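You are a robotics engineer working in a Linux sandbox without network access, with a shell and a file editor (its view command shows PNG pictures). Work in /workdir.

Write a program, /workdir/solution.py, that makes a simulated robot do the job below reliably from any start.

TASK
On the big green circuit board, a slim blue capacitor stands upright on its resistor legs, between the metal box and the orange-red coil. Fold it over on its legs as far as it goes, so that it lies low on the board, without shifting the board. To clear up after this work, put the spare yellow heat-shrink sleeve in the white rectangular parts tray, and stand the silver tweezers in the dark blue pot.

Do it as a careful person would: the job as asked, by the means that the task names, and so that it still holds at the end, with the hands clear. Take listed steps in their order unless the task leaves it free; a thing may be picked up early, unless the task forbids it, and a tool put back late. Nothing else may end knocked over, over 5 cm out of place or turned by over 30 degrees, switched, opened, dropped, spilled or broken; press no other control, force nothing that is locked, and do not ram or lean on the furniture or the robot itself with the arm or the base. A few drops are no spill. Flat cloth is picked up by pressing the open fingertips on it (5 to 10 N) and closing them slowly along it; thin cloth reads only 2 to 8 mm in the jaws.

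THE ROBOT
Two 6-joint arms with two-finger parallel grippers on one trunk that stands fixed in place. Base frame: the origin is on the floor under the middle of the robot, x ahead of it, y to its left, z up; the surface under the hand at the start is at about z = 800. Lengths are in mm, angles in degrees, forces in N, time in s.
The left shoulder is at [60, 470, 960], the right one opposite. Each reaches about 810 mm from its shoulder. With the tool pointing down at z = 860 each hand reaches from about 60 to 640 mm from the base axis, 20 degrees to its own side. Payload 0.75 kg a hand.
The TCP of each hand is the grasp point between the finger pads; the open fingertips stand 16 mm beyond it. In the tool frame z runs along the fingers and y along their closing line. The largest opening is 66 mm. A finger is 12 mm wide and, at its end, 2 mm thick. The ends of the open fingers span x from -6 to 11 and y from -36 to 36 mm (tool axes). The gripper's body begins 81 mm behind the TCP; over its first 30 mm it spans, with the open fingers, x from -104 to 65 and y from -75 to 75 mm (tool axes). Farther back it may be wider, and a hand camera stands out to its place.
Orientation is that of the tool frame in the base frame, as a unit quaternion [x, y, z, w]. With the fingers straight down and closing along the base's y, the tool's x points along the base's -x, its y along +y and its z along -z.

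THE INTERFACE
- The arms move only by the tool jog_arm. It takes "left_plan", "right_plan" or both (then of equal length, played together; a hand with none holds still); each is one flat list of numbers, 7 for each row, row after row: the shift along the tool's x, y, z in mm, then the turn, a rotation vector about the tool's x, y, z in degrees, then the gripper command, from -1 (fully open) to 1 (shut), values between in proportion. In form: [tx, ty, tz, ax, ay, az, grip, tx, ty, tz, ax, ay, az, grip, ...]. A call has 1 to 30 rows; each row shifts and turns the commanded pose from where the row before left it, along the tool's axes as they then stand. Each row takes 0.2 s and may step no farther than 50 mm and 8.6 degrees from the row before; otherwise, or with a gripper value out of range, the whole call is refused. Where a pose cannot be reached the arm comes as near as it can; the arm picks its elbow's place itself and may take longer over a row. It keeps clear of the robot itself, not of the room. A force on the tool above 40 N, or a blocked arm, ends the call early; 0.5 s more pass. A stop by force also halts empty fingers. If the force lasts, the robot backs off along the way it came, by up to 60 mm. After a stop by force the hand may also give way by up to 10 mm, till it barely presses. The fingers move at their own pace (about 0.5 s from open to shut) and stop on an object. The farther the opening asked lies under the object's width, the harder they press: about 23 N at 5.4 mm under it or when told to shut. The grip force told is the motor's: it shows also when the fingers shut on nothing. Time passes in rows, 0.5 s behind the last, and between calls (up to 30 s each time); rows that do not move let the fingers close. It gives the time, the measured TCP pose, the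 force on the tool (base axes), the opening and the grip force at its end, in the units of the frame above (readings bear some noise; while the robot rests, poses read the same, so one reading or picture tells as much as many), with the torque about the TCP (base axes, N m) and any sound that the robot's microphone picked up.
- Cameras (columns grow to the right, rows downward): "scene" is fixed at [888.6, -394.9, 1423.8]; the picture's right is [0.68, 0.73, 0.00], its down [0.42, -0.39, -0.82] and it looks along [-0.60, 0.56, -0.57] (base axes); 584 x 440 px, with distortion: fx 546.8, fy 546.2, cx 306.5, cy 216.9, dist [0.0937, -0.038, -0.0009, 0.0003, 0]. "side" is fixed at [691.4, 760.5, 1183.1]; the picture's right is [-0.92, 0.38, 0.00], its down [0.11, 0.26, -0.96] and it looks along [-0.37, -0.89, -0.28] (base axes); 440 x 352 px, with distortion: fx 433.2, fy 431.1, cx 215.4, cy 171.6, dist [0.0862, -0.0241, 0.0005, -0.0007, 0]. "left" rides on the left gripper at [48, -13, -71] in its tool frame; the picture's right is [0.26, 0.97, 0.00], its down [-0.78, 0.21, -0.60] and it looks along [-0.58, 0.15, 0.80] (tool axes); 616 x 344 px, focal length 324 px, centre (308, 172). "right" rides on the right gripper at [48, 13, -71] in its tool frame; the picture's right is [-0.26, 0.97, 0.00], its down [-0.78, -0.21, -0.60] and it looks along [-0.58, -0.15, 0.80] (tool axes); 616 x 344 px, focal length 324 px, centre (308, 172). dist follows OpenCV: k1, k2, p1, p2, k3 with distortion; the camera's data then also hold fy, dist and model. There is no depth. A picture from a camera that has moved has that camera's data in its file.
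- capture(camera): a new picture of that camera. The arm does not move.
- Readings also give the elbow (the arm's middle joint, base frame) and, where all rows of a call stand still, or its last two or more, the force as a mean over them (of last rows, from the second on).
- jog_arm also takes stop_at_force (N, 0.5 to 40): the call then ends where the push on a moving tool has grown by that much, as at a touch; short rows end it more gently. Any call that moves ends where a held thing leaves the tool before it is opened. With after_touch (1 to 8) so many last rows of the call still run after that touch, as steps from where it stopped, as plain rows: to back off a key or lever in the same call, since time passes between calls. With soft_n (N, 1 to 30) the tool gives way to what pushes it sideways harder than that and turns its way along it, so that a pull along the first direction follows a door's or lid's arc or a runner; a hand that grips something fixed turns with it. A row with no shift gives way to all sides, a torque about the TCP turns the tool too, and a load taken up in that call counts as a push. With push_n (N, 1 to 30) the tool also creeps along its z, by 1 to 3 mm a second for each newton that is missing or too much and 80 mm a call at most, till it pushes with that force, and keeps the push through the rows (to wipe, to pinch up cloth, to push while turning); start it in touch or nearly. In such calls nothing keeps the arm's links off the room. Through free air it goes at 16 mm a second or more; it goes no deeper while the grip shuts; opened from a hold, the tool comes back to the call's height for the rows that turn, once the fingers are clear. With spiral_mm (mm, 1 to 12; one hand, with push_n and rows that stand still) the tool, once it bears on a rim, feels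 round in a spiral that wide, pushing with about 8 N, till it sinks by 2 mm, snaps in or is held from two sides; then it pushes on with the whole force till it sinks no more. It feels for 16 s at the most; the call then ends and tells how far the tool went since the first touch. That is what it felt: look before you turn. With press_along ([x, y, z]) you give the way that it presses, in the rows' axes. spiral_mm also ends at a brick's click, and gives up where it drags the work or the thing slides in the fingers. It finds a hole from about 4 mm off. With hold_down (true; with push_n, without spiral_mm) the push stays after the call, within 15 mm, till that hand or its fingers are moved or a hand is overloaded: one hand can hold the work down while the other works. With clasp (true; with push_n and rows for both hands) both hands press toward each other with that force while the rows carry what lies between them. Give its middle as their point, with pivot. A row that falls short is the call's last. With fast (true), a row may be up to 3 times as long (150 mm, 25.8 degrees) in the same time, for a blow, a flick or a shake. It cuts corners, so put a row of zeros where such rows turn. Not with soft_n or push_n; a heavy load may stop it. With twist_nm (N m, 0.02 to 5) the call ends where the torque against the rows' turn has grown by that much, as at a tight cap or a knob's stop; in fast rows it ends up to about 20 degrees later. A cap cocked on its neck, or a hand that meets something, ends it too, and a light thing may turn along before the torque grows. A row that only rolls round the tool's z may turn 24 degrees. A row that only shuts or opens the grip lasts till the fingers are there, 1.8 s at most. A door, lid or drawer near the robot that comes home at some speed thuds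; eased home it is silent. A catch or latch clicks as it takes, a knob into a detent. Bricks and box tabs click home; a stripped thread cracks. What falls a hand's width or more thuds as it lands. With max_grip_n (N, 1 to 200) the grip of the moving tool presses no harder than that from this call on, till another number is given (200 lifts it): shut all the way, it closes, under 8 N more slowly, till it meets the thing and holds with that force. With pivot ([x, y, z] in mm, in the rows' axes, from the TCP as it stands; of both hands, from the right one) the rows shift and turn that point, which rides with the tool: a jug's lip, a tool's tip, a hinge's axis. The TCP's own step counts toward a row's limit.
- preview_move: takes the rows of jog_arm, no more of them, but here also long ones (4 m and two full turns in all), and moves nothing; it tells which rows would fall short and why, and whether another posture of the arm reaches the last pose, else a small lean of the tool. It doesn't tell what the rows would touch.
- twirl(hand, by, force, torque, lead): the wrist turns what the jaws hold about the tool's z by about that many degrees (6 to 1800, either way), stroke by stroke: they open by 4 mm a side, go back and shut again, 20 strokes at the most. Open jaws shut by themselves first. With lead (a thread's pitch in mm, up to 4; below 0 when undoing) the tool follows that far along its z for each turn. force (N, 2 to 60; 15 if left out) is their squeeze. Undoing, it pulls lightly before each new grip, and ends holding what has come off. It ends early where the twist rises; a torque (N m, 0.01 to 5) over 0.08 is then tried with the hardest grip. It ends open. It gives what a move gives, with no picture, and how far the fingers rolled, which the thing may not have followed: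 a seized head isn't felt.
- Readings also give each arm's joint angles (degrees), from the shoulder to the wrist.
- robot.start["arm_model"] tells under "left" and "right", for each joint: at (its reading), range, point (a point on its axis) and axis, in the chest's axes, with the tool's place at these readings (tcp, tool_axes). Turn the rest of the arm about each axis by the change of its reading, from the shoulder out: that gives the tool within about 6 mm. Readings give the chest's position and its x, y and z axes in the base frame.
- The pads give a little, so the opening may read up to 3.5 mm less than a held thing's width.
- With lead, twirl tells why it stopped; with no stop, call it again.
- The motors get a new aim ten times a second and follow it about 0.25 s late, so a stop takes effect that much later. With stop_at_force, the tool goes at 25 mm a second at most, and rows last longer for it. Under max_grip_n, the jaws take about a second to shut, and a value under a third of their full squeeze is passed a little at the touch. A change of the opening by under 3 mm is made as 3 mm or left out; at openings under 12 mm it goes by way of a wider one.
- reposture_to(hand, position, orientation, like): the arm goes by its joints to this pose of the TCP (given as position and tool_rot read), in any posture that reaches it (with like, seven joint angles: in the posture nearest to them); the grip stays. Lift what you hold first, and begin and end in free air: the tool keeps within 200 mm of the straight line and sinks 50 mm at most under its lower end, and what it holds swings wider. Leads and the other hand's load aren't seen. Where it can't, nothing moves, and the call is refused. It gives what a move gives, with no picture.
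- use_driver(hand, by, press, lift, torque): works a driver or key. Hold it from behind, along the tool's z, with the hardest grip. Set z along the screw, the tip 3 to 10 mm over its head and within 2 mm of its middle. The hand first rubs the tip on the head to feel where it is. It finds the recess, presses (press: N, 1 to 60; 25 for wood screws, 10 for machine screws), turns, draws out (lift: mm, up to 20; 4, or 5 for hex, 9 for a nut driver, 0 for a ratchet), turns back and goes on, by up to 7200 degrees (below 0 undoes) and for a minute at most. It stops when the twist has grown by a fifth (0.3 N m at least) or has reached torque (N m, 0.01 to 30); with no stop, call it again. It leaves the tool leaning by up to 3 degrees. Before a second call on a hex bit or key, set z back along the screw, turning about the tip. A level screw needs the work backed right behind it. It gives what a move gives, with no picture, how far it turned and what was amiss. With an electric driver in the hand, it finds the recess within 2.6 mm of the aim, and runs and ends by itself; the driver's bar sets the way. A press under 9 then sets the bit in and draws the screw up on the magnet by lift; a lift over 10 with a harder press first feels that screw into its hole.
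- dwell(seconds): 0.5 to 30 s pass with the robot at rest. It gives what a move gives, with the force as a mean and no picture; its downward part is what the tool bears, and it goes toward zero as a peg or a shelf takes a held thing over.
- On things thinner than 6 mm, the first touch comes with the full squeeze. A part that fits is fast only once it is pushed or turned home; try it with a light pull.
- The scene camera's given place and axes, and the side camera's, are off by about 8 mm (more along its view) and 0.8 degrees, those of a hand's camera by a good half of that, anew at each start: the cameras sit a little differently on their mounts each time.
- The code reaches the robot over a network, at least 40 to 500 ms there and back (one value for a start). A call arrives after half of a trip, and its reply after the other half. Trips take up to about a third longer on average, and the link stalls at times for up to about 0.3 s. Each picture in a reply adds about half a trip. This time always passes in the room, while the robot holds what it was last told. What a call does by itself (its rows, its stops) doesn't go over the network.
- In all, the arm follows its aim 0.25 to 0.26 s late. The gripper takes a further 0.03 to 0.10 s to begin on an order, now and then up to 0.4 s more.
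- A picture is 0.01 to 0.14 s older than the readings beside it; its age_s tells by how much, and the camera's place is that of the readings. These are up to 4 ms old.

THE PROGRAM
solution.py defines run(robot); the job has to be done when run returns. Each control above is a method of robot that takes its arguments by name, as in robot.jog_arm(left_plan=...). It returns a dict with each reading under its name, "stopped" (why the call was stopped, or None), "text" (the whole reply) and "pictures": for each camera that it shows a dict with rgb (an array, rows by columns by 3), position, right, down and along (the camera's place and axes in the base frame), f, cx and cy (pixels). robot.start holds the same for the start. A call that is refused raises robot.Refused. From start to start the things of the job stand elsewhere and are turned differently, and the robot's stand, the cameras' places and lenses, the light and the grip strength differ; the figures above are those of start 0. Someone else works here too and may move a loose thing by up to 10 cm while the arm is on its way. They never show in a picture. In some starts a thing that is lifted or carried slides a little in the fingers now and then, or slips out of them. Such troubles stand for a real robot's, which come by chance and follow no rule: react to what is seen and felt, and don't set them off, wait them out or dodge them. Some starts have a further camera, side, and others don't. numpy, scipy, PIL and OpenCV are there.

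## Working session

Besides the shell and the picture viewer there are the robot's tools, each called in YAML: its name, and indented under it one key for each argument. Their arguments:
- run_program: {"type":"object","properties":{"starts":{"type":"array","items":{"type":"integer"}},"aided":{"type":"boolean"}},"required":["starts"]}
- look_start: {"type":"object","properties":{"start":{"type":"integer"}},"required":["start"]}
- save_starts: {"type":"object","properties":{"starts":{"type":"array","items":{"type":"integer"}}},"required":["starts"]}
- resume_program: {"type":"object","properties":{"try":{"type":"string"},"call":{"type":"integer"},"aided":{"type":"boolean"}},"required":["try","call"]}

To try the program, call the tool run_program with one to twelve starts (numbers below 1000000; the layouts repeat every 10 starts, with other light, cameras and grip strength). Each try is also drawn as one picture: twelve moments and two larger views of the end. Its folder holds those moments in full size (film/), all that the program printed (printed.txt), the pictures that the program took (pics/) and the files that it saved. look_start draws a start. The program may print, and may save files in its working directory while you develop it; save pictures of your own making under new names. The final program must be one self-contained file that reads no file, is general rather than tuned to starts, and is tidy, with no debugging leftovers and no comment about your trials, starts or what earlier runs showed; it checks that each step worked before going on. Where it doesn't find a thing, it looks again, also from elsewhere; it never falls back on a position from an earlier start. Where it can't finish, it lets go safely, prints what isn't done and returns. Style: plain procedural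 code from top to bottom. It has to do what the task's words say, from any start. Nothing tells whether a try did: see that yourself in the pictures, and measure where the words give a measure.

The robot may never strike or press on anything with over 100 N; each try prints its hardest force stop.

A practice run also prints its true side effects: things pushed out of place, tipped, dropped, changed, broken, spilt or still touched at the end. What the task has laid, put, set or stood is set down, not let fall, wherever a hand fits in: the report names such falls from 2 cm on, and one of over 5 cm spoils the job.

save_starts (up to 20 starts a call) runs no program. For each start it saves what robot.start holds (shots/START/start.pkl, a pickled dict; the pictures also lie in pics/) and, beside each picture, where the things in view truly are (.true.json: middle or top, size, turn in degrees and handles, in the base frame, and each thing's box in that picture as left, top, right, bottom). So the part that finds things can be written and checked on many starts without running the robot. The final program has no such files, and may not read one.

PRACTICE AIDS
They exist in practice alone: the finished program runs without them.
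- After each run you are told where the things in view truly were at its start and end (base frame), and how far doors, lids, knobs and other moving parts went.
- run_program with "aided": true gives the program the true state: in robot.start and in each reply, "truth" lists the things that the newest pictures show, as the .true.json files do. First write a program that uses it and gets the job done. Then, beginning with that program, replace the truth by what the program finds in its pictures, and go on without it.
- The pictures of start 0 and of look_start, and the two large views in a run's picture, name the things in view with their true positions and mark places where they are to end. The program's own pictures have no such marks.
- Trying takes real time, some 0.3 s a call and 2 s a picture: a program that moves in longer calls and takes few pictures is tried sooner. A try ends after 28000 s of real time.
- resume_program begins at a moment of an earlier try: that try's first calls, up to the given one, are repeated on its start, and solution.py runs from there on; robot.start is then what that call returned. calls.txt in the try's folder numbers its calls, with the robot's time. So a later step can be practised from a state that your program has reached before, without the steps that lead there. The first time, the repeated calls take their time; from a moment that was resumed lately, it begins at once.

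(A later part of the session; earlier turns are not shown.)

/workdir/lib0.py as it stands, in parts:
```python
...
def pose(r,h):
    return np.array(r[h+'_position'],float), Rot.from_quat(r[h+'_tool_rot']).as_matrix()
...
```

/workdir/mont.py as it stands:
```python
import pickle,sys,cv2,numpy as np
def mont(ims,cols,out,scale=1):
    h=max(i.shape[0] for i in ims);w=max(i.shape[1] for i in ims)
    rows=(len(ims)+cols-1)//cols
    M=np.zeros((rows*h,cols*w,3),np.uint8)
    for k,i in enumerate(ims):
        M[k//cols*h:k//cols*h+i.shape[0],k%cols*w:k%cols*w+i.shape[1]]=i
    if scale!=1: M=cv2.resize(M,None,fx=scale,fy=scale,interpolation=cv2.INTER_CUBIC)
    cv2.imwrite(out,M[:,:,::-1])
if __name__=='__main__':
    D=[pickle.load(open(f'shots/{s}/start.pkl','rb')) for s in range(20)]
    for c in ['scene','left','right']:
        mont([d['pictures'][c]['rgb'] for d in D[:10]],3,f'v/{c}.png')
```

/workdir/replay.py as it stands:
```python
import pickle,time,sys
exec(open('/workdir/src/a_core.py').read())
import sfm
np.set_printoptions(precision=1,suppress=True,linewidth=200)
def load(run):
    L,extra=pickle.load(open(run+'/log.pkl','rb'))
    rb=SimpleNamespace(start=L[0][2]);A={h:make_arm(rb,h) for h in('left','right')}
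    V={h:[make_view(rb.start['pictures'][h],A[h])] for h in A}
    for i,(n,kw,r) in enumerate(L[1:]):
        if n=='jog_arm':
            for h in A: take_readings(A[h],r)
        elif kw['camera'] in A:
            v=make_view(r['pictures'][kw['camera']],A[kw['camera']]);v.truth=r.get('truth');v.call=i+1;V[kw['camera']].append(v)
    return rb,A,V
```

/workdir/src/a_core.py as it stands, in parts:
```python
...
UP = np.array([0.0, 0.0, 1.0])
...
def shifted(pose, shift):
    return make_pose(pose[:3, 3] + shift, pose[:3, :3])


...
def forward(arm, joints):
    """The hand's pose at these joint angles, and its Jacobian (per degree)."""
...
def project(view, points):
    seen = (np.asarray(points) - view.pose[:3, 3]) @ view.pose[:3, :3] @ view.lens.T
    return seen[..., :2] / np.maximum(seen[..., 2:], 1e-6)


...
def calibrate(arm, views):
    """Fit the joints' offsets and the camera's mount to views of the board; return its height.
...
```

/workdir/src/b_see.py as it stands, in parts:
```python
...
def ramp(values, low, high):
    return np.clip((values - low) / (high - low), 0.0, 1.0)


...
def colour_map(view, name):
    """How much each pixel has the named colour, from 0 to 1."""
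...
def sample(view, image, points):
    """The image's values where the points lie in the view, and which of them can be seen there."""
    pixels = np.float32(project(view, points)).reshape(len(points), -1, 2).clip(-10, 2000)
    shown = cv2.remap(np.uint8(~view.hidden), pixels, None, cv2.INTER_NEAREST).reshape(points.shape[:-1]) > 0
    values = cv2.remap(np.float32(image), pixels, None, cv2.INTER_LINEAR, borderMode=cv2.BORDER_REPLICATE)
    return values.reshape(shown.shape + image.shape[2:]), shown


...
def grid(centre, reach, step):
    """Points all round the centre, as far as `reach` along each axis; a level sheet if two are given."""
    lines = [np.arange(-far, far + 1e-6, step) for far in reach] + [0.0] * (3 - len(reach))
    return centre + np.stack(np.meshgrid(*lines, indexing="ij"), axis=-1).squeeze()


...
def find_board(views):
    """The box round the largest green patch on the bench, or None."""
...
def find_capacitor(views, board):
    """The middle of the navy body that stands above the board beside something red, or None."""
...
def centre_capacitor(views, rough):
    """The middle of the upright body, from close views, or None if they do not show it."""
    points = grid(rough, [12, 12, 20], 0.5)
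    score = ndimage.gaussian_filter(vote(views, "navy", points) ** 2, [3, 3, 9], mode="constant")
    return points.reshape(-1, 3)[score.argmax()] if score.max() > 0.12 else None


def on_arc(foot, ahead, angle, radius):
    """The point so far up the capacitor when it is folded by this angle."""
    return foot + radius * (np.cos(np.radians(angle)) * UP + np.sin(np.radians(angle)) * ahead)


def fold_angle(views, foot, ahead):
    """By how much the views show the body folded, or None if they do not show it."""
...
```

```bash
cd /workdir && cat > t26.py <<'E'
import pickle,os
exec(open('replay.py').read())
for f in 'b_see c_fold'.split(): exec(open(f'src/{f}.py').read())
out={}
if os.path.exists('foldviews.pkl'): out=pickle.load(open('foldviews.pkl','rb'))
for run in sys.argv[1:]:
    rb,A,V=load('runs/'+run);a=A['left'];vs=V['left']
    calibrate(a,vs[:8])
    for v in vs: v.pose=forward(a,v.joints+a.offsets)[0]@a.mount;v.hidden=a.fingers
    board=find_board(vs[:8]);c=centre_capacitor(vs[5:8],find_capacitor(vs[:5],board))
    side=board.along*np.sign(board.along@(c-board.place))
    after=vs[9:12] if run=='014_start0' else vs[-3:]
    tr=[t for v in after for t in v.truth if 'capac' in t['name']][0]
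    slim=lambda v:SimpleNamespace(rgb=v.rgb,lens=v.lens,pose=v.pose,hidden=v.hidden)
    out[run]=dict(before=[slim(v) for v in vs[5:8]],after=[slim(v) for v in after],c=c,ahead=np.cross(side,UP),now=tr['now'],pivot=tr['pivot'])
    print(run,c,tr['now'],tr['pivot'])
pickle.dump(out,open('foldviews.pkl','wb'))
E
python t26.py 014_start0 015_start0 015_start7 016_start0 016_start7 017_start7 018_start7 019_start0 019_start2 019_start4
cat > t27.py <<'E'
import pickle
for f in 'a_core b_see'.split(): exec(open(f'src/{f}.py').read())
np.set_printoptions(precision=1,suppress=True,linewidth=200)
D=pickle.load(open('foldviews.pkl','rb'))
def align(view,earlier,place):
    near=min(earlier,key=lambda e:np.linalg.norm(e.pose[:3,3]-view.pose[:3,3]))
    then=sample(near,near.rgb,grid(place,[25,25],0.25))[0]
    points=grid(place,[45,45],0.25)
    fit=cv2.matchTemplate(sample(view,view.rgb,points)[0],then,cv2.TM_CCOEFF_NORMED)
    shift=grid(np.zeros(3),[20,20],0.25).reshape(-1,3)[fit.argmax()]
    view.pose=shifted(view.pose,-shift);return shift[:2],fit.max()
from mont import mont
ims=[]
for run,d in D.items():
    foot=d['c']-22*UP;ah=d['ahead']
    a0=fold_angle(d['after'],foot,ah)
    s=[align(v,d['before'],foot+3*UP-12*ah) for v in d['after']]
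    print(run,d['now'],'before',fold_angle(d['before'],foot,ah),'raw',a0,'aligned',fold_angle(d['after'],foot,ah),[fold_angle([v],foot,ah) for v in d['after']],*[f'{x} {y:.2f}' for x,y in s])
    if d['now']>40:
      for v in d['after']:
        p=project(v,on_arc(foot,ah,50,20));im=cv2.resize(cv2.getRectSubPix(v.rgb,(90,90),(float(p[0]),float(p[1]))),None,fx=3,fy=3,interpolation=cv2.INTER_CUBIC)
        nv=cv2.resize(cv2.getRectSubPix(np.float32(colour_map(v,'navy')),(90,90),(float(p[0]),float(p[1]))),None,fx=3,fy=3)
        nv=np.uint8(np.dstack([nv]*3)*255)
        for r in (0,15,22,29,47):
            q=(project(v,on_arc(foot,ah,d['now'],r))-p+44.5)*3+1
            for i in (im,nv): cv2.circle(i,(int(q[0]),int(q[1])),2,(255,255,0),-1)
        ims+=[im,nv]
mont(ims[:30],6,'v/a.png')
E
python t27.py | sed 's/np.float64//g'
```

```text
014_start0 [662.7 172.9 828.5] 68.0 [666.0, 155.0, 806.0]
015_start0 [662.7 173.5 828.5] 1.3 [676.0, 150.0, 806.0]
015_start7 [655.   90.3 826.5] 3.1 [660.0, 103.0, 806.0]
016_start0 [662.5 173.  828. ] 65.5 [666.0, 157.0, 806.0]
016_start7 [655.5  90.7 828. ] 49.1 [676.0, 106.0, 806.0]
017_start7 [655.   90.6 827. ] 4.7 [663.0, 106.0, 806.0]
018_start7 [655.9  90.5 828. ] 68.0 [664.0, 106.0, 806.0]
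019_start0 [663.3 172.7 829. ] 68.0 [663.0, 157.0, 806.0]
019_start2 [664. 106. 827.] 68.0 [663.0, 107.0, 806.0]
019_start4 [653.5 207.5 829. ] 68.0 [663.0, 206.0, 806.0]
014_start0 68.0 before -1.0 raw 62.0 aligned 61.0 [(65.0), (63.0), (48.0)] [ 2.5 -1.8] 0.82 [ 2.5 -2.2] 0.85 [ 2.8 -1.8] 0.84
015_start0 1.3 before 0.0 raw None aligned 1.0 [(6.0), (82.0), (0.0)] [12.5 -6.8] 0.74 [13.2 -7.5] 0.72 [13.2 -7. ] 0.75
015_start7 3.1 before 0.0 raw -5.0 aligned 2.0 [(9.0), (36.0), (5.0)] [-3.8 -4. ] 0.83 [-4.2 -4. ] 0.86 [-4. -4.] 0.83
016_start0 65.5 before 0.0 raw 60.0 aligned 60.0 [(65.0), (53.0), (46.0)] [3.2 0. ] 0.85 [ 3.  -0.2] 0.87 [2.5 0.2] 0.86
016_start7 49.1 before -1.0 raw None aligned 49.0 [(45.0), (28.0), (56.0)] [13.2 -1.5] 0.67 [13.5 -1.5] 0.69 [12.5 -1.5] 0.70
017_start7 4.7 before -1.0 raw 4.0 aligned 4.0 [(-1.0), (40.0), (7.0)] [ 0.2 -1. ] 0.87 [ 0.2 -1. ] 0.85 [ 0.2 -0.8] 0.84
018_start7 68.0 before -1.0 raw 67.0 aligned 67.0 [(71.0), (61.0), (72.0)] [ 0.8 -0.8] 0.85 [ 1.5 -1. ] 0.87 [ 1.  -0.8] 0.87
019_start0 68.0 before 1.0 raw 62.0 aligned 63.0 [(66.0), (57.0), (53.0)] [-0.2 -0.5] 0.89 [-0.5 -0.2] 0.86 [-0.5 -0.5] 0.87
019_start2 68.0 before 1.0 raw 67.0 aligned 67.0 [(73.0), (61.0), (64.0)] [-0.5 -0.2] 0.80 [-0.5  0.2] 0.83 [-0.5 -0.2] 0.86
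019_start4 68.0 before 0.0 raw 61.0 aligned 61.0 [(64.0), (66.0), (50.0)] [-0.5 -0.8] 0.87 [-0.5 -0.8] 0.87 [-0.5 -0.5] 0.87
```

View /workdir/v/a.png

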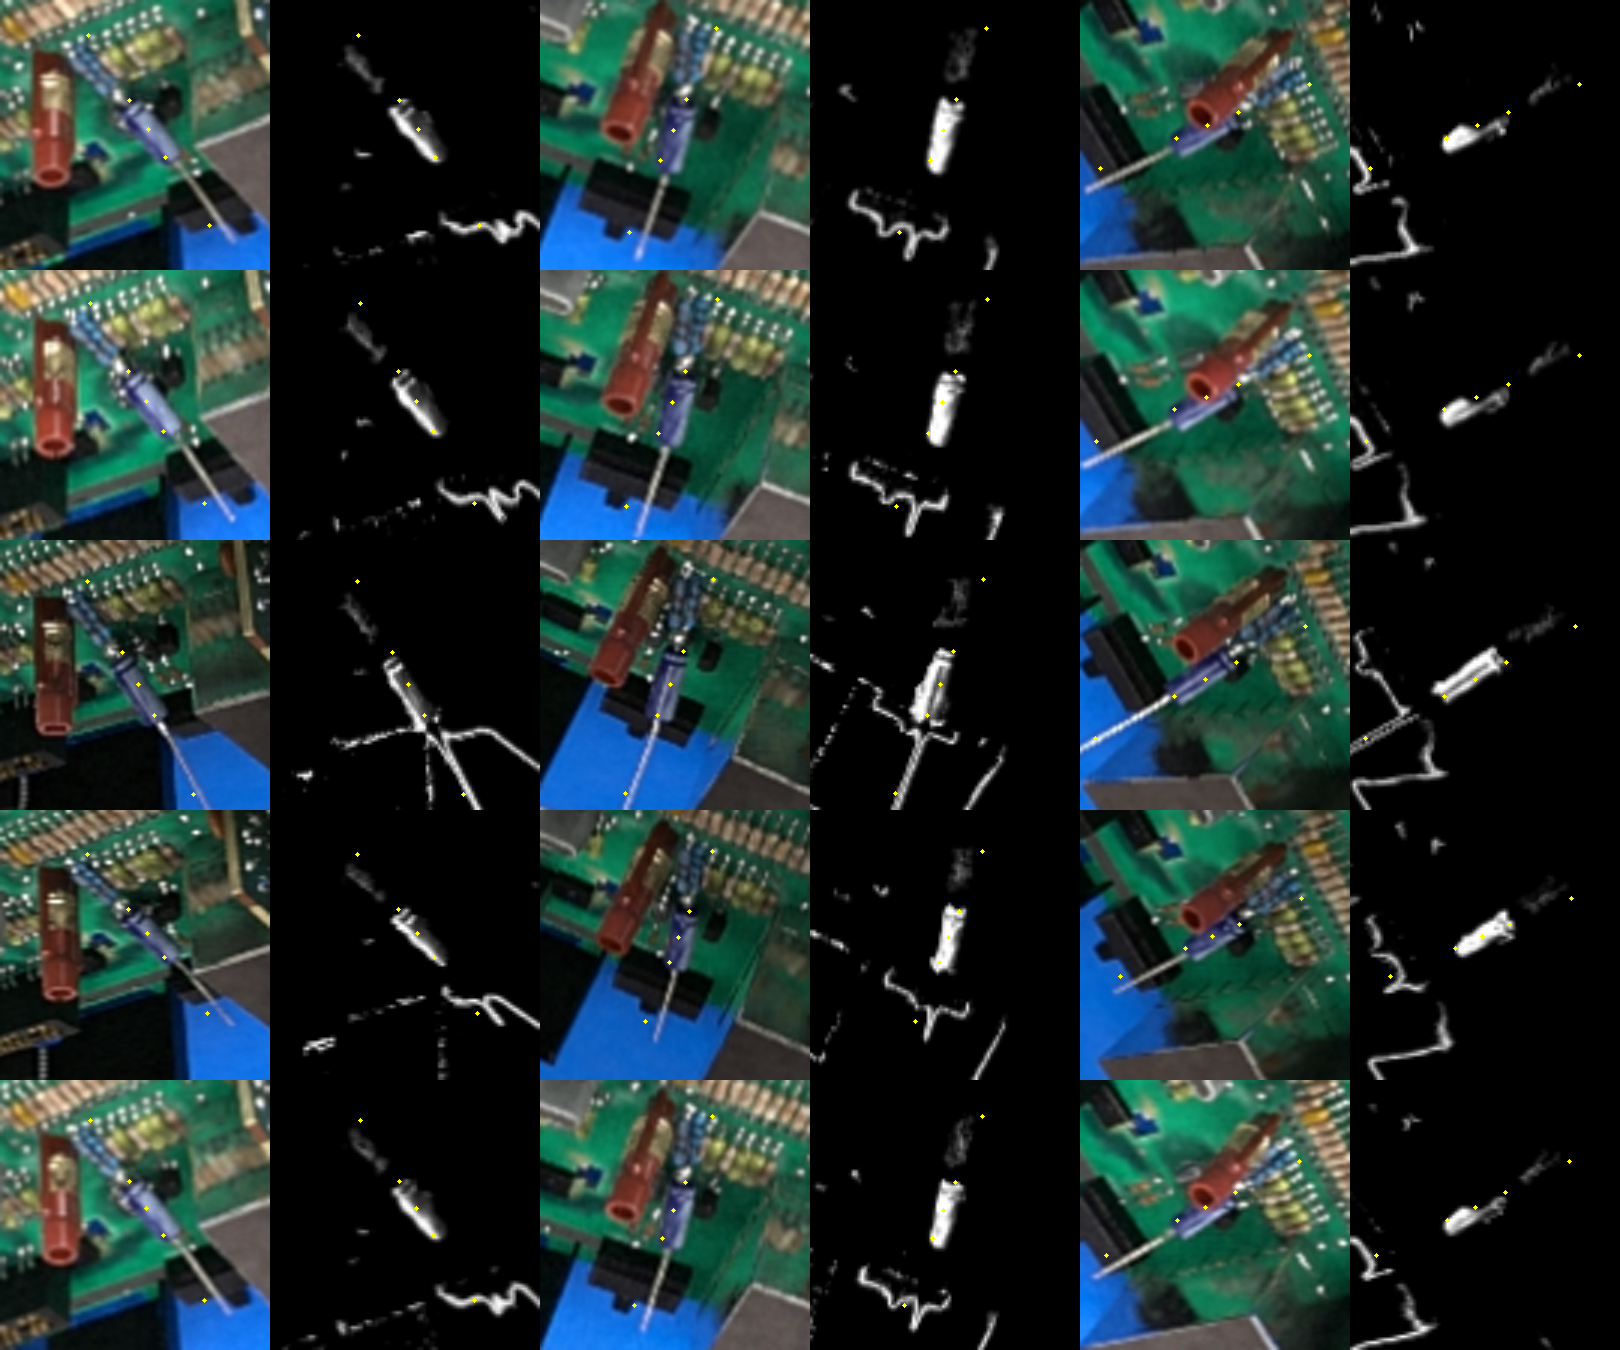

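```bash
cd /workdir && cat > t28.py <<'E'
exec(open('t27.py').read().split('from mont')[0])
def ridge(view):
    light=np.log(view.rgb[...,0]+30.0).astype(np.float32)
    return ramp(ndimage.gaussian_filter(light,0.7)-ndimage.median_filter(light,9),0.0,0.4)
for run,d in D.items():
    foot=d['c']-22*UP;ah=d['ahead'];side=np.cross(UP,ah)
    for v in d['after']: align(v,d['before'],foot+3*UP-12*ah)
    for tag,views,now in (('before',d['before'],0),('after',d['after'],d['now'])):
        R=[ridge(v) for v in views]
        angles=np.arange(now-12,now+12,0.5);asides=np.arange(-2,6,0.25);rs=np.arange(32,50,1.0)
        best=[]
        for slope in (0,0.05,0.1,0.15,0.2):
            P=np.array([[[on_arc(foot,ah,a,r)+(s+slope*(r-41))*side for r in rs] for s in asides] for a in angles])
            S=np.mean([sample(v,r,P)[0] for v,r in zip(views,R)],axis=(0,3));i,j=np.unravel_index(S.argmax(),S.shape);best.append((S.max(),slope,angles[i],asides[j]))
        b=max(best);rr=np.arange(44,60,1.0)
        prof=np.mean([sample(v,r,np.array([[on_arc(foot,ah,b[2],x)+(b[3]+b[1]*(x-41))*side for x in rr]]))[0] for v,r in zip(views,R)],axis=0)[0]
        print(run,tag,now,'score %.2f slope %.2f angle %.1f aside %.2f'%b,'end',rr[np.argmax(prof<0.4*b[0])])
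E
python t28.py
```

```text
014_start0 before 0 score 0.85 slope 0.10 angle 0.5 aside 3.00 end 53.0
014_start0 after 68.0 score 0.96 slope 0.05 angle 67.0 aside 2.25 end 54.0
015_start0 before 0 score 0.87 slope 0.10 angle 1.0 aside 2.50 end 52.0
015_start0 after 1.3 score 0.88 slope 0.05 angle 2.3 aside 2.00 end 52.0
015_start7 before 0 score 0.87 slope 0.05 angle 1.5 aside 2.75 end 53.0
015_start7 after 3.1 score 0.85 slope 0.05 angle 4.6 aside 2.75 end 53.0
016_start0 before 0 score 0.86 slope 0.10 angle 1.0 aside 2.75 end 53.0
016_start0 after 65.5 score 0.98 slope 0.10 angle 64.5 aside 3.00 end 54.0
016_start7 before 0 score 0.85 slope 0.10 angle 1.5 aside 2.75 end 52.0
016_start7 after 49.1 score 1.00 slope 0.05 angle 50.6 aside 0.50 end 54.0
017_start7 before 0 score 0.84 slope 0.10 angle 2.0 aside 2.75 end 52.0
017_start7 after 4.7 score 0.94 slope 0.05 angle 6.2 aside 2.75 end 52.0
018_start7 before 0 score 0.89 slope 0.05 angle 1.0 aside 2.50 end 52.0
018_start7 after 68.0 score 0.92 slope 0.05 angle 68.5 aside 2.25 end 53.0
019_start0 before 0 score 0.90 slope 0.10 angle 1.5 aside 3.00 end 52.0
019_start0 after 68.0 score 0.98 slope 0.05 angle 68.5 aside 2.50 end 54.0
019_start2 before 0 score 0.84 slope 0.05 angle 1.5 aside 2.50 end 52.0
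019_start2 after 68.0 score 0.92 slope 0.10 angle 69.5 aside 2.25 end 54.0
019_start4 before 0 score 0.88 slope 0.10 angle 1.5 aside 3.00 end 52.0
019_start4 after 68.0 score 0.99 slope 0.05 angle 67.0 aside 2.25 end 54.0
```

```bash
cd /workdir && ls && wc -l src/*.py && cat src/a_core.py
```

```text
align.py
an2.py
an3.py
an4.py
an5.py
an6.py
calls.py
e1.py
e10.py
e11.py
e12.py
e13.py
e14.py
e15.py
e2.py
e3.py
e4.py
e5.py
e6.py
e7.py
e8.py
e9.py
ev_cal.py
fake.py
foldviews.pkl
geo.py
kin.py
lastpics.py
lib0.py
map.pkl
map0.pkl
mont.py
pics
replay.py
runs
sfm.py
shots
solution.py
src
start0
stiff.py
summ.py
t1.py
t10.py
t11.py
t12.py
t13.py
t14.py
t15.py
t16.py
t17.py
t18.py
t19.py
t2.py
t20.py
t21.py
t22.py
t23.py
t24.py
t25.py
t26.py
t27.py
t28.py
t3.py
t4.py
t5.py
t6.py
t7.py
t8.py
t9.py
track.py
v
  445 src/a_core.py
  230 src/b_see.py
   92 src/c_fold.py
  182 src/d_tidy.py
   17 src/dev.py
  966 total
"""Fold the capacitor over, put the sleeve in the tray and stand the tweezers in the pot.

Lengths are in mm and angles in degrees. A pose is a 4 x 4 matrix in the base frame;
the pose of a hand is that of the middle of its fingertips, with the tool's axes.
"""
from itertools import combinations, product
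from types import SimpleNamespace

import cv2
import numpy as np
from scipy import ndimage
from scipy.optimize import least_squares
from scipy.spatial.transform import Rotation

UP = np.array([0.0, 0.0, 1.0])
BENCH_Z = 800.0
BOARD_HEIGHT = 5.5                      # of its upper face over the bench
JOINTS = [0, 1, 3, 4, 5, 6]             # the readings hold a third joint that never moves
STIFFNESS = np.array([0.75, 4.6, 5.5, 0.18, 0.65, 0.18])        # of the joints, N m a degree
TIP = np.array([2.5, 0.0, 16.5])        # middle of the fingertips, seen from the TCP
TIP_HALF_WIDTH = 5.0
HAND_LENGTH = 216.0                     # from the wrist to the fingertips
FULL_OPENING = 66.0
WELL_BENT = 50.0                        # at a straighter elbow, friction reads as a large force on the tool
EASY_STRETCH = 572.0                    # from the shoulder to the wrist with the elbow just well bent
CLEAR_HEIGHT = 125.0                    # of the fingertips over the bench, to pass over all that stands there


class Unfinished(Exception):
    """A step cannot be completed."""


# ---------------------------------------------------------------- geometry

def unit(vector):
    return vector / np.linalg.norm(vector, axis=-1, keepdims=True)


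def level(vector):
    return np.asarray(vector, float) * [1.0, 1.0, 0.0]


def turn(rotation_vector):
    return cv2.Rodrigues(np.radians(np.asarray(rotation_vector, float)))[0]


def turn_of(matrix):
    return Rotation.from_matrix(matrix).as_rotvec(degrees=True)


def make_pose(place, axes=np.eye(3)):
    pose = np.eye(4)
    pose[:3, :3], pose[:3, 3] = axes, place
    return pose


def shifted(pose, shift):
    return make_pose(pose[:3, 3] + shift, pose[:3, :3])


def hand_axes(ahead, lean_to=UP, lean=0.0):
    """Fingers down and the camera looking `ahead`, then the fingertips swung toward `lean_to`."""
    ahead = unit(level(ahead))
    upright = np.column_stack([-ahead, np.cross(UP, ahead), -UP])
    if lean == 0:
        return upright
    return turn(lean * np.cross(unit(level(lean_to)), UP)) @ upright


# ---------------------------------------------------------------- the arms

def make_arm(robot, side):
    start = robot.start
    model = start["arm_model"][side]
    chest = make_pose(start["chest position"], np.array(start["chest axes"]).T)
    tool = Rotation.from_matrix(np.array(model["tool_axes"]).T).as_matrix()
    arm = SimpleNamespace(
        robot=robot, side=side, chest=chest,
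        axes=unit(np.array(model["axis"])[JOINTS]), points=np.array(model["point"])[JOINTS],
        home=np.array(model["at"])[JOINTS], limits=np.array(model["range"])[JOINTS],
        home_pose=make_pose(model["tcp"], tool) @ make_pose(TIP),
        offsets=np.zeros(6), way=np.zeros(6), lag=np.zeros(6), lead=np.zeros(6), grip=-1.0, fingers=None)
    arm.shoulder = (chest @ np.append(arm.points[1], 1.0))[:3]
    take_readings(arm, start)
    arm.command = read_pose(arm, start)
    arm.given_mount = np.linalg.inv(forward(arm, arm.home)[0]) @ given_camera_pose(start["pictures"][side])
    arm.mount = arm.given_mount
    return arm


def forward(arm, joints):
    """The hand's pose at these joint angles, and its Jacobian (per degree)."""
    pose, axes, points = arm.chest, [], []
    for axis, point, angle in zip(arm.axes, arm.points, joints - arm.home):
        axes.append(pose[:3, :3] @ axis)
        points.append(pose[:3, :3] @ point + pose[:3, 3])
        swing = turn(axis * angle)
        pose = pose @ make_pose(point - swing @ point, swing)
    pose = pose @ arm.home_pose
    speeds = np.radians(np.cross(axes, pose[:3, 3] - np.array(points)))
    return pose, np.hstack([speeds, axes]).T


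def inverse(arm, pose, joints, damping=1e-3):
    """The joint angles for a pose, near the given ones, and by how much they miss it."""
    joints = np.array(joints, float)
    for _ in range(40):
        reached, jacobian = forward(arm, joints)
        miss = np.append(pose[:3, 3] - reached[:3, 3], turn_of(pose[:3, :3] @ reached[:3, :3].T))
        step = np.linalg.solve(jacobian.T @ jacobian + damping * np.eye(6), jacobian.T @ miss)
        joints += step / max(1.0, np.abs(step).max() / 20)
        if np.abs(step).max() < 1e-3:
            break
    return joints, np.linalg.norm(miss)


def joints_for(arm, pose, near=None):
    """Joint readings that truly bring the hand to the pose with room to spare, or None."""
    if near is None:
        out = unit(level(pose[:3, 3] - arm.shoulder))
        over = make_pose(arm.shoulder + 400 * out, hand_axes(out))
        near = inverse(arm, over, arm.home)[0] - arm.offsets
    joints, miss = inverse(arm, pose, near + arm.offsets)
    if np.cos(np.radians(joints[3])) < 0:
        joints, miss = inverse(arm, pose, joints * [1, 1, 1, 1, -1, 1] + [0, 0, 0, 180, 0, 180])
    joints = (joints - arm.offsets + 180) % 360 - 180
    inside = np.all((joints > arm.limits[:, 0] + 4) & (joints < arm.limits[:, 1] - 4))
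    return joints if miss < 0.3 and inside and 22 < joints[2] < 150 else None


def read_pose(arm, reply):
    axes = Rotation.from_quat(reply[arm.side + "_tool_rot"]).as_matrix()
    return make_pose(reply[arm.side + "_position"], axes) @ make_pose(TIP)


def take_readings(arm, reply):
    coarse = np.array(reply[arm.side + "_joint angles"])[JOINTS]
    arm.joints = inverse(arm, read_pose(arm, reply), coarse, damping=0.3)[0]
    arm.opening = reply[arm.side + "_opening"]


def hand_pose(arm):
    return forward(arm, arm.joints + arm.offsets)[0]


def play(arm, poses, rests=0, **options):
    """Send the commanded pose through these poses, one a row. False if the arm was stopped."""
    rows = []
    for pose in poses:
        step = make_pose(TIP) @ np.linalg.inv(arm.command) @ pose @ make_pose(-TIP)
        shift, swing = step[:3, 3], turn_of(step[:3, :3])
        count = int(max(np.linalg.norm(shift) / 48, np.linalg.norm(swing) / 8.4)) + 1
        rows += [[*(shift @ turn(swing * done / count) / count), *(swing / count), arm.grip] for done in range(count)]
        arm.command = pose
    rows += [[0.0] * 6 + [arm.grip]] * rests
    for first in range(0, len(rows), 30):
        plan = [float(number) for row in rows[first:first + 30] for number in row]
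        reply = arm.robot.jog_arm(**{arm.side + "_plan": plan}, **options)
        take_readings(arm, reply)
        arm.reply = reply
        if reply["stopped"] or "out of reach" in reply["text"]:
            arm.command = read_pose(arm, reply)
            arm.way, arm.lag, arm.lead = np.zeros((3, 6))
            return False
    return True


def usual_lag(arm, joints, way):
    """How far a command has to lead each joint for it to move that way against its friction."""
    reach = np.linalg.norm(level(forward(arm, joints)[0][:3, 3] - arm.shoulder))
    lag = way * [0.15, 0.4, 0.5, 0.2, 0.25, 0.3]
    if way[1] < 0:
        lag[1] = -np.interp(reach, [200, 460, 640], [0.7, 1.5, 2.4])
    return lag


def move_joints(arm, waypoints, pace=25.0, rests=1, push=None):
    """Go through joint waypoints at `pace` mm a row, with the command leading by each joint's lag.

    With `push`, a force (N) for all waypoints or one for each, the hand bears down on something and
    the command leads by as much more as gives that force. After a free move the lag is measured anew.
    """
    poses, joints = [], arm.joints
    for goal, force in zip(waypoints, np.broadcast_to(0.0 if push is None else push, (len(waypoints), 3))):
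        lead = np.degrees(force @ forward(arm, goal + arm.offsets)[1][:3]) / 1000 / STIFFNESS
        way = np.where(np.abs(goal - joints) > 0.06, np.sign(goal - joints), arm.way)
        if push is not None:
            way[1] = 1.0
        if np.any(way != arm.way):
            arm.lag = np.where(way == arm.way, arm.lag, usual_lag(arm, goal, way))
            arm.way = way
            poses.append(forward(arm, joints + arm.lag + arm.lead)[0])
        first, last = joints + arm.lag + arm.lead, goal + arm.lag + lead
        speeds = np.array([forward(arm, at)[1] @ (last - first) for at in np.linspace(first, last, 3)])
        distance, swing = (np.linalg.norm(part, axis=1).max() for part in (speeds[:, :3], speeds[:, 3:]))
        count = int(max(distance / pace, swing / 7, np.abs(last - first).max() / 9)) + 1
        poses += [forward(arm, at)[0] for at in np.linspace(first, last, count + 1)[1:]]
        joints, arm.lead = goal, lead
    if not play(arm, poses, rests):
        return False
    if push is None:
        usual = usual_lag(arm, joints, arm.way)
        arm.lag = np.clip(arm.lag + joints - arm.joints, usual - 1.0, usual + 1.0)
    return True


def move(arm, poses, push=None, **options):
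    """Move the hand through true poses. False if it was stopped on the way.

    In free air a nearly straight arm lifts both its links and then lowers both, as that reads the least force.
    """
    waypoints = [arm.joints]
    for pose in poses:
        last = waypoints[-1]
        goal = joints_for(arm, pose, last)
        if goal is None:
            goal = joints_for(arm, pose)
        if goal is None:
            raise Unfinished("the %s hand cannot reach %s" % (arm.side, np.round(pose[:3, 3])))
        shoulder, elbow = (goal - last)[1:3]
        if push is None and shoulder * elbow < -2.0 and min(last[2], goal[2]) < WELL_BENT - 5:
            bent = last + (goal - last) * np.clip((WELL_BENT - last[2]) / elbow, 0.0, 1.0)
            first, second = (last, bent) if elbow > 0 else (bent, goal)
            lifted = (first + second) / 2
            lifted[1:3] = np.minimum(first, second)[1:3] - 0.5
            waypoints += [lifted, bent] if elbow > 0 else [bent, lifted]
        waypoints.append(goal)
    return move_joints(arm, waypoints[1:], push=push, **options)


def press(arm, force, rests=2):
    """Push with this force (N) on what the hand touches."""
    return move_joints(arm, [arm.joints], pace=8, rests=rests, push=force)


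def settle(arm, pose, tolerance=1.0):
    """Correct the hand's place in free air till it is close to the pose."""
    for _ in range(3):
        if np.linalg.norm(hand_pose(arm)[:3, 3] - pose[:3, 3]) > tolerance:
            move(arm, [pose], pace=8, rests=3)


def stretch(arm, pose):
    """How far the wrist is from the shoulder."""
    return np.linalg.norm(pose[:3, 3] - HAND_LENGTH * pose[:3, 2] - arm.shoulder)


def raised(arm, pose, height):
    """The pose at no less than this height over the bench, drawn in so that the elbow stays bent."""
    pose = shifted(pose, max(0.0, BENCH_Z + height - pose[2, 3]) * UP)
    return shifted(pose, max(0.0, stretch(arm, pose) - EASY_STRETCH) * unit(level(arm.shoulder - pose[:3, 3])))


def travel(arm, pose, height=CLEAR_HEIGHT, rests=3):
    """Go up to a height, across, and down to the pose; once more if the arm is stopped on the way."""
    return any(move(arm, [raised(arm, hand_pose(arm), height), raised(arm, pose, height), pose], pace=30, rests=rests)
               for _ in range(2))


def clearance(pose, opening, points):
    """How far the nearest of the points is from the fingers, rail, camera and motor of a hand."""
    x, y, z = ((points - pose[:3, 3]) @ pose[:3, :3]).T
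    taper = 0.36 * np.clip(-z, 0.0, 60.0)
    parts = [(np.abs(x) - TIP_HALF_WIDTH - taper, np.abs(y) - opening / 2 - 2 - taper, z),
             (np.abs(x) - 35, np.abs(y) - 75, z + 97),
             (np.abs(x - 48) - 14, np.abs(y) - 27, z + 78),
             (np.abs(x + 68) - 39, np.abs(y) - 27, z + 100)]
    return np.max(parts, axis=1).min()


def set_opening(arm, opening, rests=3, **options):
    arm.grip = 1.0 - 2.0 * min(opening / FULL_OPENING, 1.0)
    play(arm, [], rests, **options)


def park(arm):
    """Take the hand up and to its own side, out of the other arm's way."""
    ahead = np.array([1.0, 0.0, 0.0])
    if not travel(arm, make_pose(arm.shoulder + 260 * ahead + 80 * UP, hand_axes(ahead)), 170, rests=0):
        raise Unfinished("the %s arm is blocked" % arm.side)


# ---------------------------------------------------------------- pictures

def given_camera_pose(picture):
    axes = np.column_stack([picture["right"], picture["down"], picture["along"]])
    return make_pose(picture["position"], Rotation.from_matrix(axes).as_matrix())


def make_view(picture, arm=None):
    """A picture with its lens and pose; that of a hand's camera also holds the arm's joints."""
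    lens = np.array([[picture["f"], 0, picture["cx"] - 0.5],
                     [0, picture.get("fy", picture["f"]), picture["cy"] - 0.5], [0, 0, 1]])
    rgb = np.ascontiguousarray(picture["rgb"], np.uint8)
    if "dist" in picture:
        rgb = cv2.undistort(rgb, lens, np.array(picture["dist"], float))
    view = SimpleNamespace(rgb=rgb, lens=lens, pose=given_camera_pose(picture), arm=arm, hidden=~rgb.any(axis=2))
    if arm:
        view.joints = inverse(arm, view.pose @ np.linalg.inv(arm.given_mount), arm.joints)[0]
        view.pose = forward(arm, view.joints + arm.offsets)[0] @ arm.mount
        view.hidden = np.zeros(rgb.shape[:2], bool) if arm.fingers is None else arm.fingers
    return view


def look(arm):
    return make_view(arm.robot.capture(camera=arm.side)["pictures"][arm.side], arm)


def fixed_views(robot):
    names = [name for name in ("scene", "side") if name in robot.start["pictures"]]
    return [make_view(robot.capture(camera=name)["pictures"][name]) for name in names]


def project(view, points):
    seen = (np.asarray(points) - view.pose[:3, 3]) @ view.pose[:3, :3] @ view.lens.T
    return seen[..., :2] / np.maximum(seen[..., 2:], 1e-6)


def camera_rays(view, pixels):
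    pixels = np.asarray(pixels, float)
    return unit(np.concatenate([pixels, np.ones_like(pixels[..., :1])], -1) @ np.linalg.inv(view.lens).T)


def on_plane(view, pixels, z):
    rays = camera_rays(view, pixels) @ view.pose[:3, :3].T
    return view.pose[:3, 3] + rays * (z - view.pose[2, 3]) / np.minimum(rays[..., 2:], -1e-3)


def viewpoint(arm, target, distance, bearing=0.0):
    """The most upright hand pose from which the camera looks at the target."""
    out = level(target - arm.shoulder)
    for lean in range(0, 55, 5):
        axes = hand_axes(turn(bearing * UP) @ out, out, lean)
        pose = make_pose(target - axes @ (arm.mount[:3, 3] + distance * arm.mount[:3, 2]), axes)
        joints = joints_for(arm, pose)
        if joints is not None and joints[2] > WELL_BENT:
            return pose
    return None


def look_around(arm, target, stations, height=CLEAR_HEIGHT):
    """Views of the target from those of the (distance, bearing) stations that can be reached."""
    views = []
    for distance, bearing in stations:
        pose = viewpoint(arm, target, distance, bearing)
        if pose is not None and travel(arm, pose, height, rests=4):
            views.append(look(arm))
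    return views


# ---------------------------------------------------------------- calibration

def find_fingers(views):
    """Masks of the two open fingers: what stays dark while the hand moves."""
    brightest = np.max([view.rgb.max(axis=2) for view in views], axis=0)
    dark = ndimage.binary_opening(brightest < 0.55 * np.percentile(brightest, 75), iterations=1)
    labels, count = ndimage.label(dark)
    largest = 1 + np.argsort(np.bincount(labels.ravel())[1:])[-2:]
    if count < 2:
        raise Unfinished("the fingers do not show in the hand's pictures")
    return sorted((labels == label for label in largest), key=lambda mask: np.nonzero(mask)[1].mean())


def fingertip_misses(view, mount, outlines):
    """How far each finger's outline reaches past its projected tip, in a fan of directions (px)."""
    camera = SimpleNamespace(pose=mount, lens=view.lens)
    misses = []
    for y, outline in zip((-FULL_OPENING / 2, FULL_OPENING / 2), outlines):
        corners = project(camera, [[TIP_HALF_WIDTH, y, 0], [-TIP_HALF_WIDTH, y, 0]])
        pointing = corners.mean(axis=0) - project(camera, [0, 1.2 * y, -30])
        angles = np.arctan2(pointing[1], pointing[0]) + np.radians(np.linspace(-45, 45, 7))
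        fan = np.array([np.cos(angles), np.sin(angles)])
        misses.append((outline @ fan).max(axis=0) + 0.5 - (corners @ fan).max(axis=0))
    return np.concatenate(misses)


def match_features(views, hidden):
    """For each pair of views, the camera rays to the details that both show."""
    sift = cv2.SIFT_create(1500, contrastThreshold=0.02)
    mask = cv2.resize(np.uint8(~hidden), None, fx=2, fy=2, interpolation=cv2.INTER_NEAREST)
    for view in views:
        if not hasattr(view, "details"):
            grey = cv2.cvtColor(view.rgb, cv2.COLOR_RGB2GRAY)
            keys, looks = sift.detectAndCompute(cv2.resize(grey, None, fx=2, fy=2, interpolation=cv2.INTER_CUBIC), mask)
            pixels = np.array([key.pt for key in keys]).reshape(-1, 2) / 2 - 0.375
            view.details = camera_rays(view, pixels), looks
    pairs = []
    for (i, a), (j, b) in combinations(enumerate(views), 2):
        if min(len(a.details[0]), len(b.details[0])) < 20:
            continue
        found = cv2.BFMatcher().knnMatch(a.details[1], b.details[1], k=2)
        found = [best for best, second in found if best.distance < 0.78 * second.distance]
        if len(found) < 20:
            continue
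        rays_a = a.details[0][[match.queryIdx for match in found]]
        rays_b = b.details[0][[match.trainIdx for match in found]]
        agree = cv2.findEssentialMat(rays_a[:, :2] / rays_a[:, 2:], rays_b[:, :2] / rays_b[:, 2:], np.eye(3),
                                     cv2.RANSAC, 0.999, 1.0 / a.lens[0, 0])[1]
        if agree is not None and np.count_nonzero(agree) >= 15:
            pairs.append((i, j, rays_a[agree.ravel() > 0], rays_b[agree.ravel() > 0]))
    return pairs


def calibrate(arm, views):
    """Fit the joints' offsets and the camera's mount to views of the board; return its height.

    Rays to the same detail have to meet, near the bench, and the fingertips have to show where they are.
    """
    fingers = find_fingers(views)
    arm.fingers = ndimage.binary_dilation(ndimage.binary_fill_holes(fingers[0] | fingers[1]), iterations=4)
    for view in views:
        view.hidden = arm.fingers
    outlines = [np.argwhere(mask & ~ndimage.binary_erosion(mask))[:, ::-1] for mask in fingers]
    pairs = match_features(views, arm.fingers)
    if len(pairs) < 4:
        raise Unfinished("too few details to calibrate the %s arm on" % arm.side)
    spread = np.array([1, 1, 1.5, 3, 3, 3, 5, 5, 5, 0.5, 0.5, 0.5])

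    def meet(values):
        """By how many pixels each pair's rays miss each other, and the height of the low details."""
        arm.offsets = values[:6]
        arm.mount = make_pose(arm.given_mount[:3, 3] + values[6:9], turn(values[9:]) @ arm.given_mount[:3, :3])
        for view in views:
            view.pose = forward(arm, view.joints + arm.offsets)[0] @ arm.mount
        gaps, heights = [], []
        for i, j, rays_a, rays_b in pairs:
            a, b = rays_a @ views[i].pose[:3, :3].T, rays_b @ views[j].pose[:3, :3].T
            base, normal = views[j].pose[:3, 3] - views[i].pose[:3, 3], np.cross(a, b)
            off_a, off_b = np.cross(base, a), np.cross(base, b)
            gaps.append(views[0].lens[0, 0] * (normal @ base) / np.sqrt(np.sum(off_a ** 2 + off_b ** 2, axis=1)))
            depth = np.sum(off_b * normal, axis=1) / np.sum(normal ** 2, axis=1)
            heights.append(views[i].pose[2, 3] + depth * a[:, 2])
        heights = np.sort(np.concatenate(heights))
        return gaps, heights[len(heights) // 10:len(heights) // 3].mean()

    def misses(values, blur):
        gaps, height = meet(values)
        gaps = [np.tanh(gap / blur) * blur * 10 / np.sqrt(len(gap) + 30) for gap in gaps]
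        return np.concatenate(gaps + [values / spread, [(height - BENCH_Z - BOARD_HEIGHT) / 1.5],
                                      fingertip_misses(views[0], arm.mount, outlines)])

    values = np.zeros(12)
    for blur in (30, 5, 1):
        values = least_squares(misses, values, args=(blur,), x_scale=spread, max_nfev=20).x
    return meet(values)[1]
```

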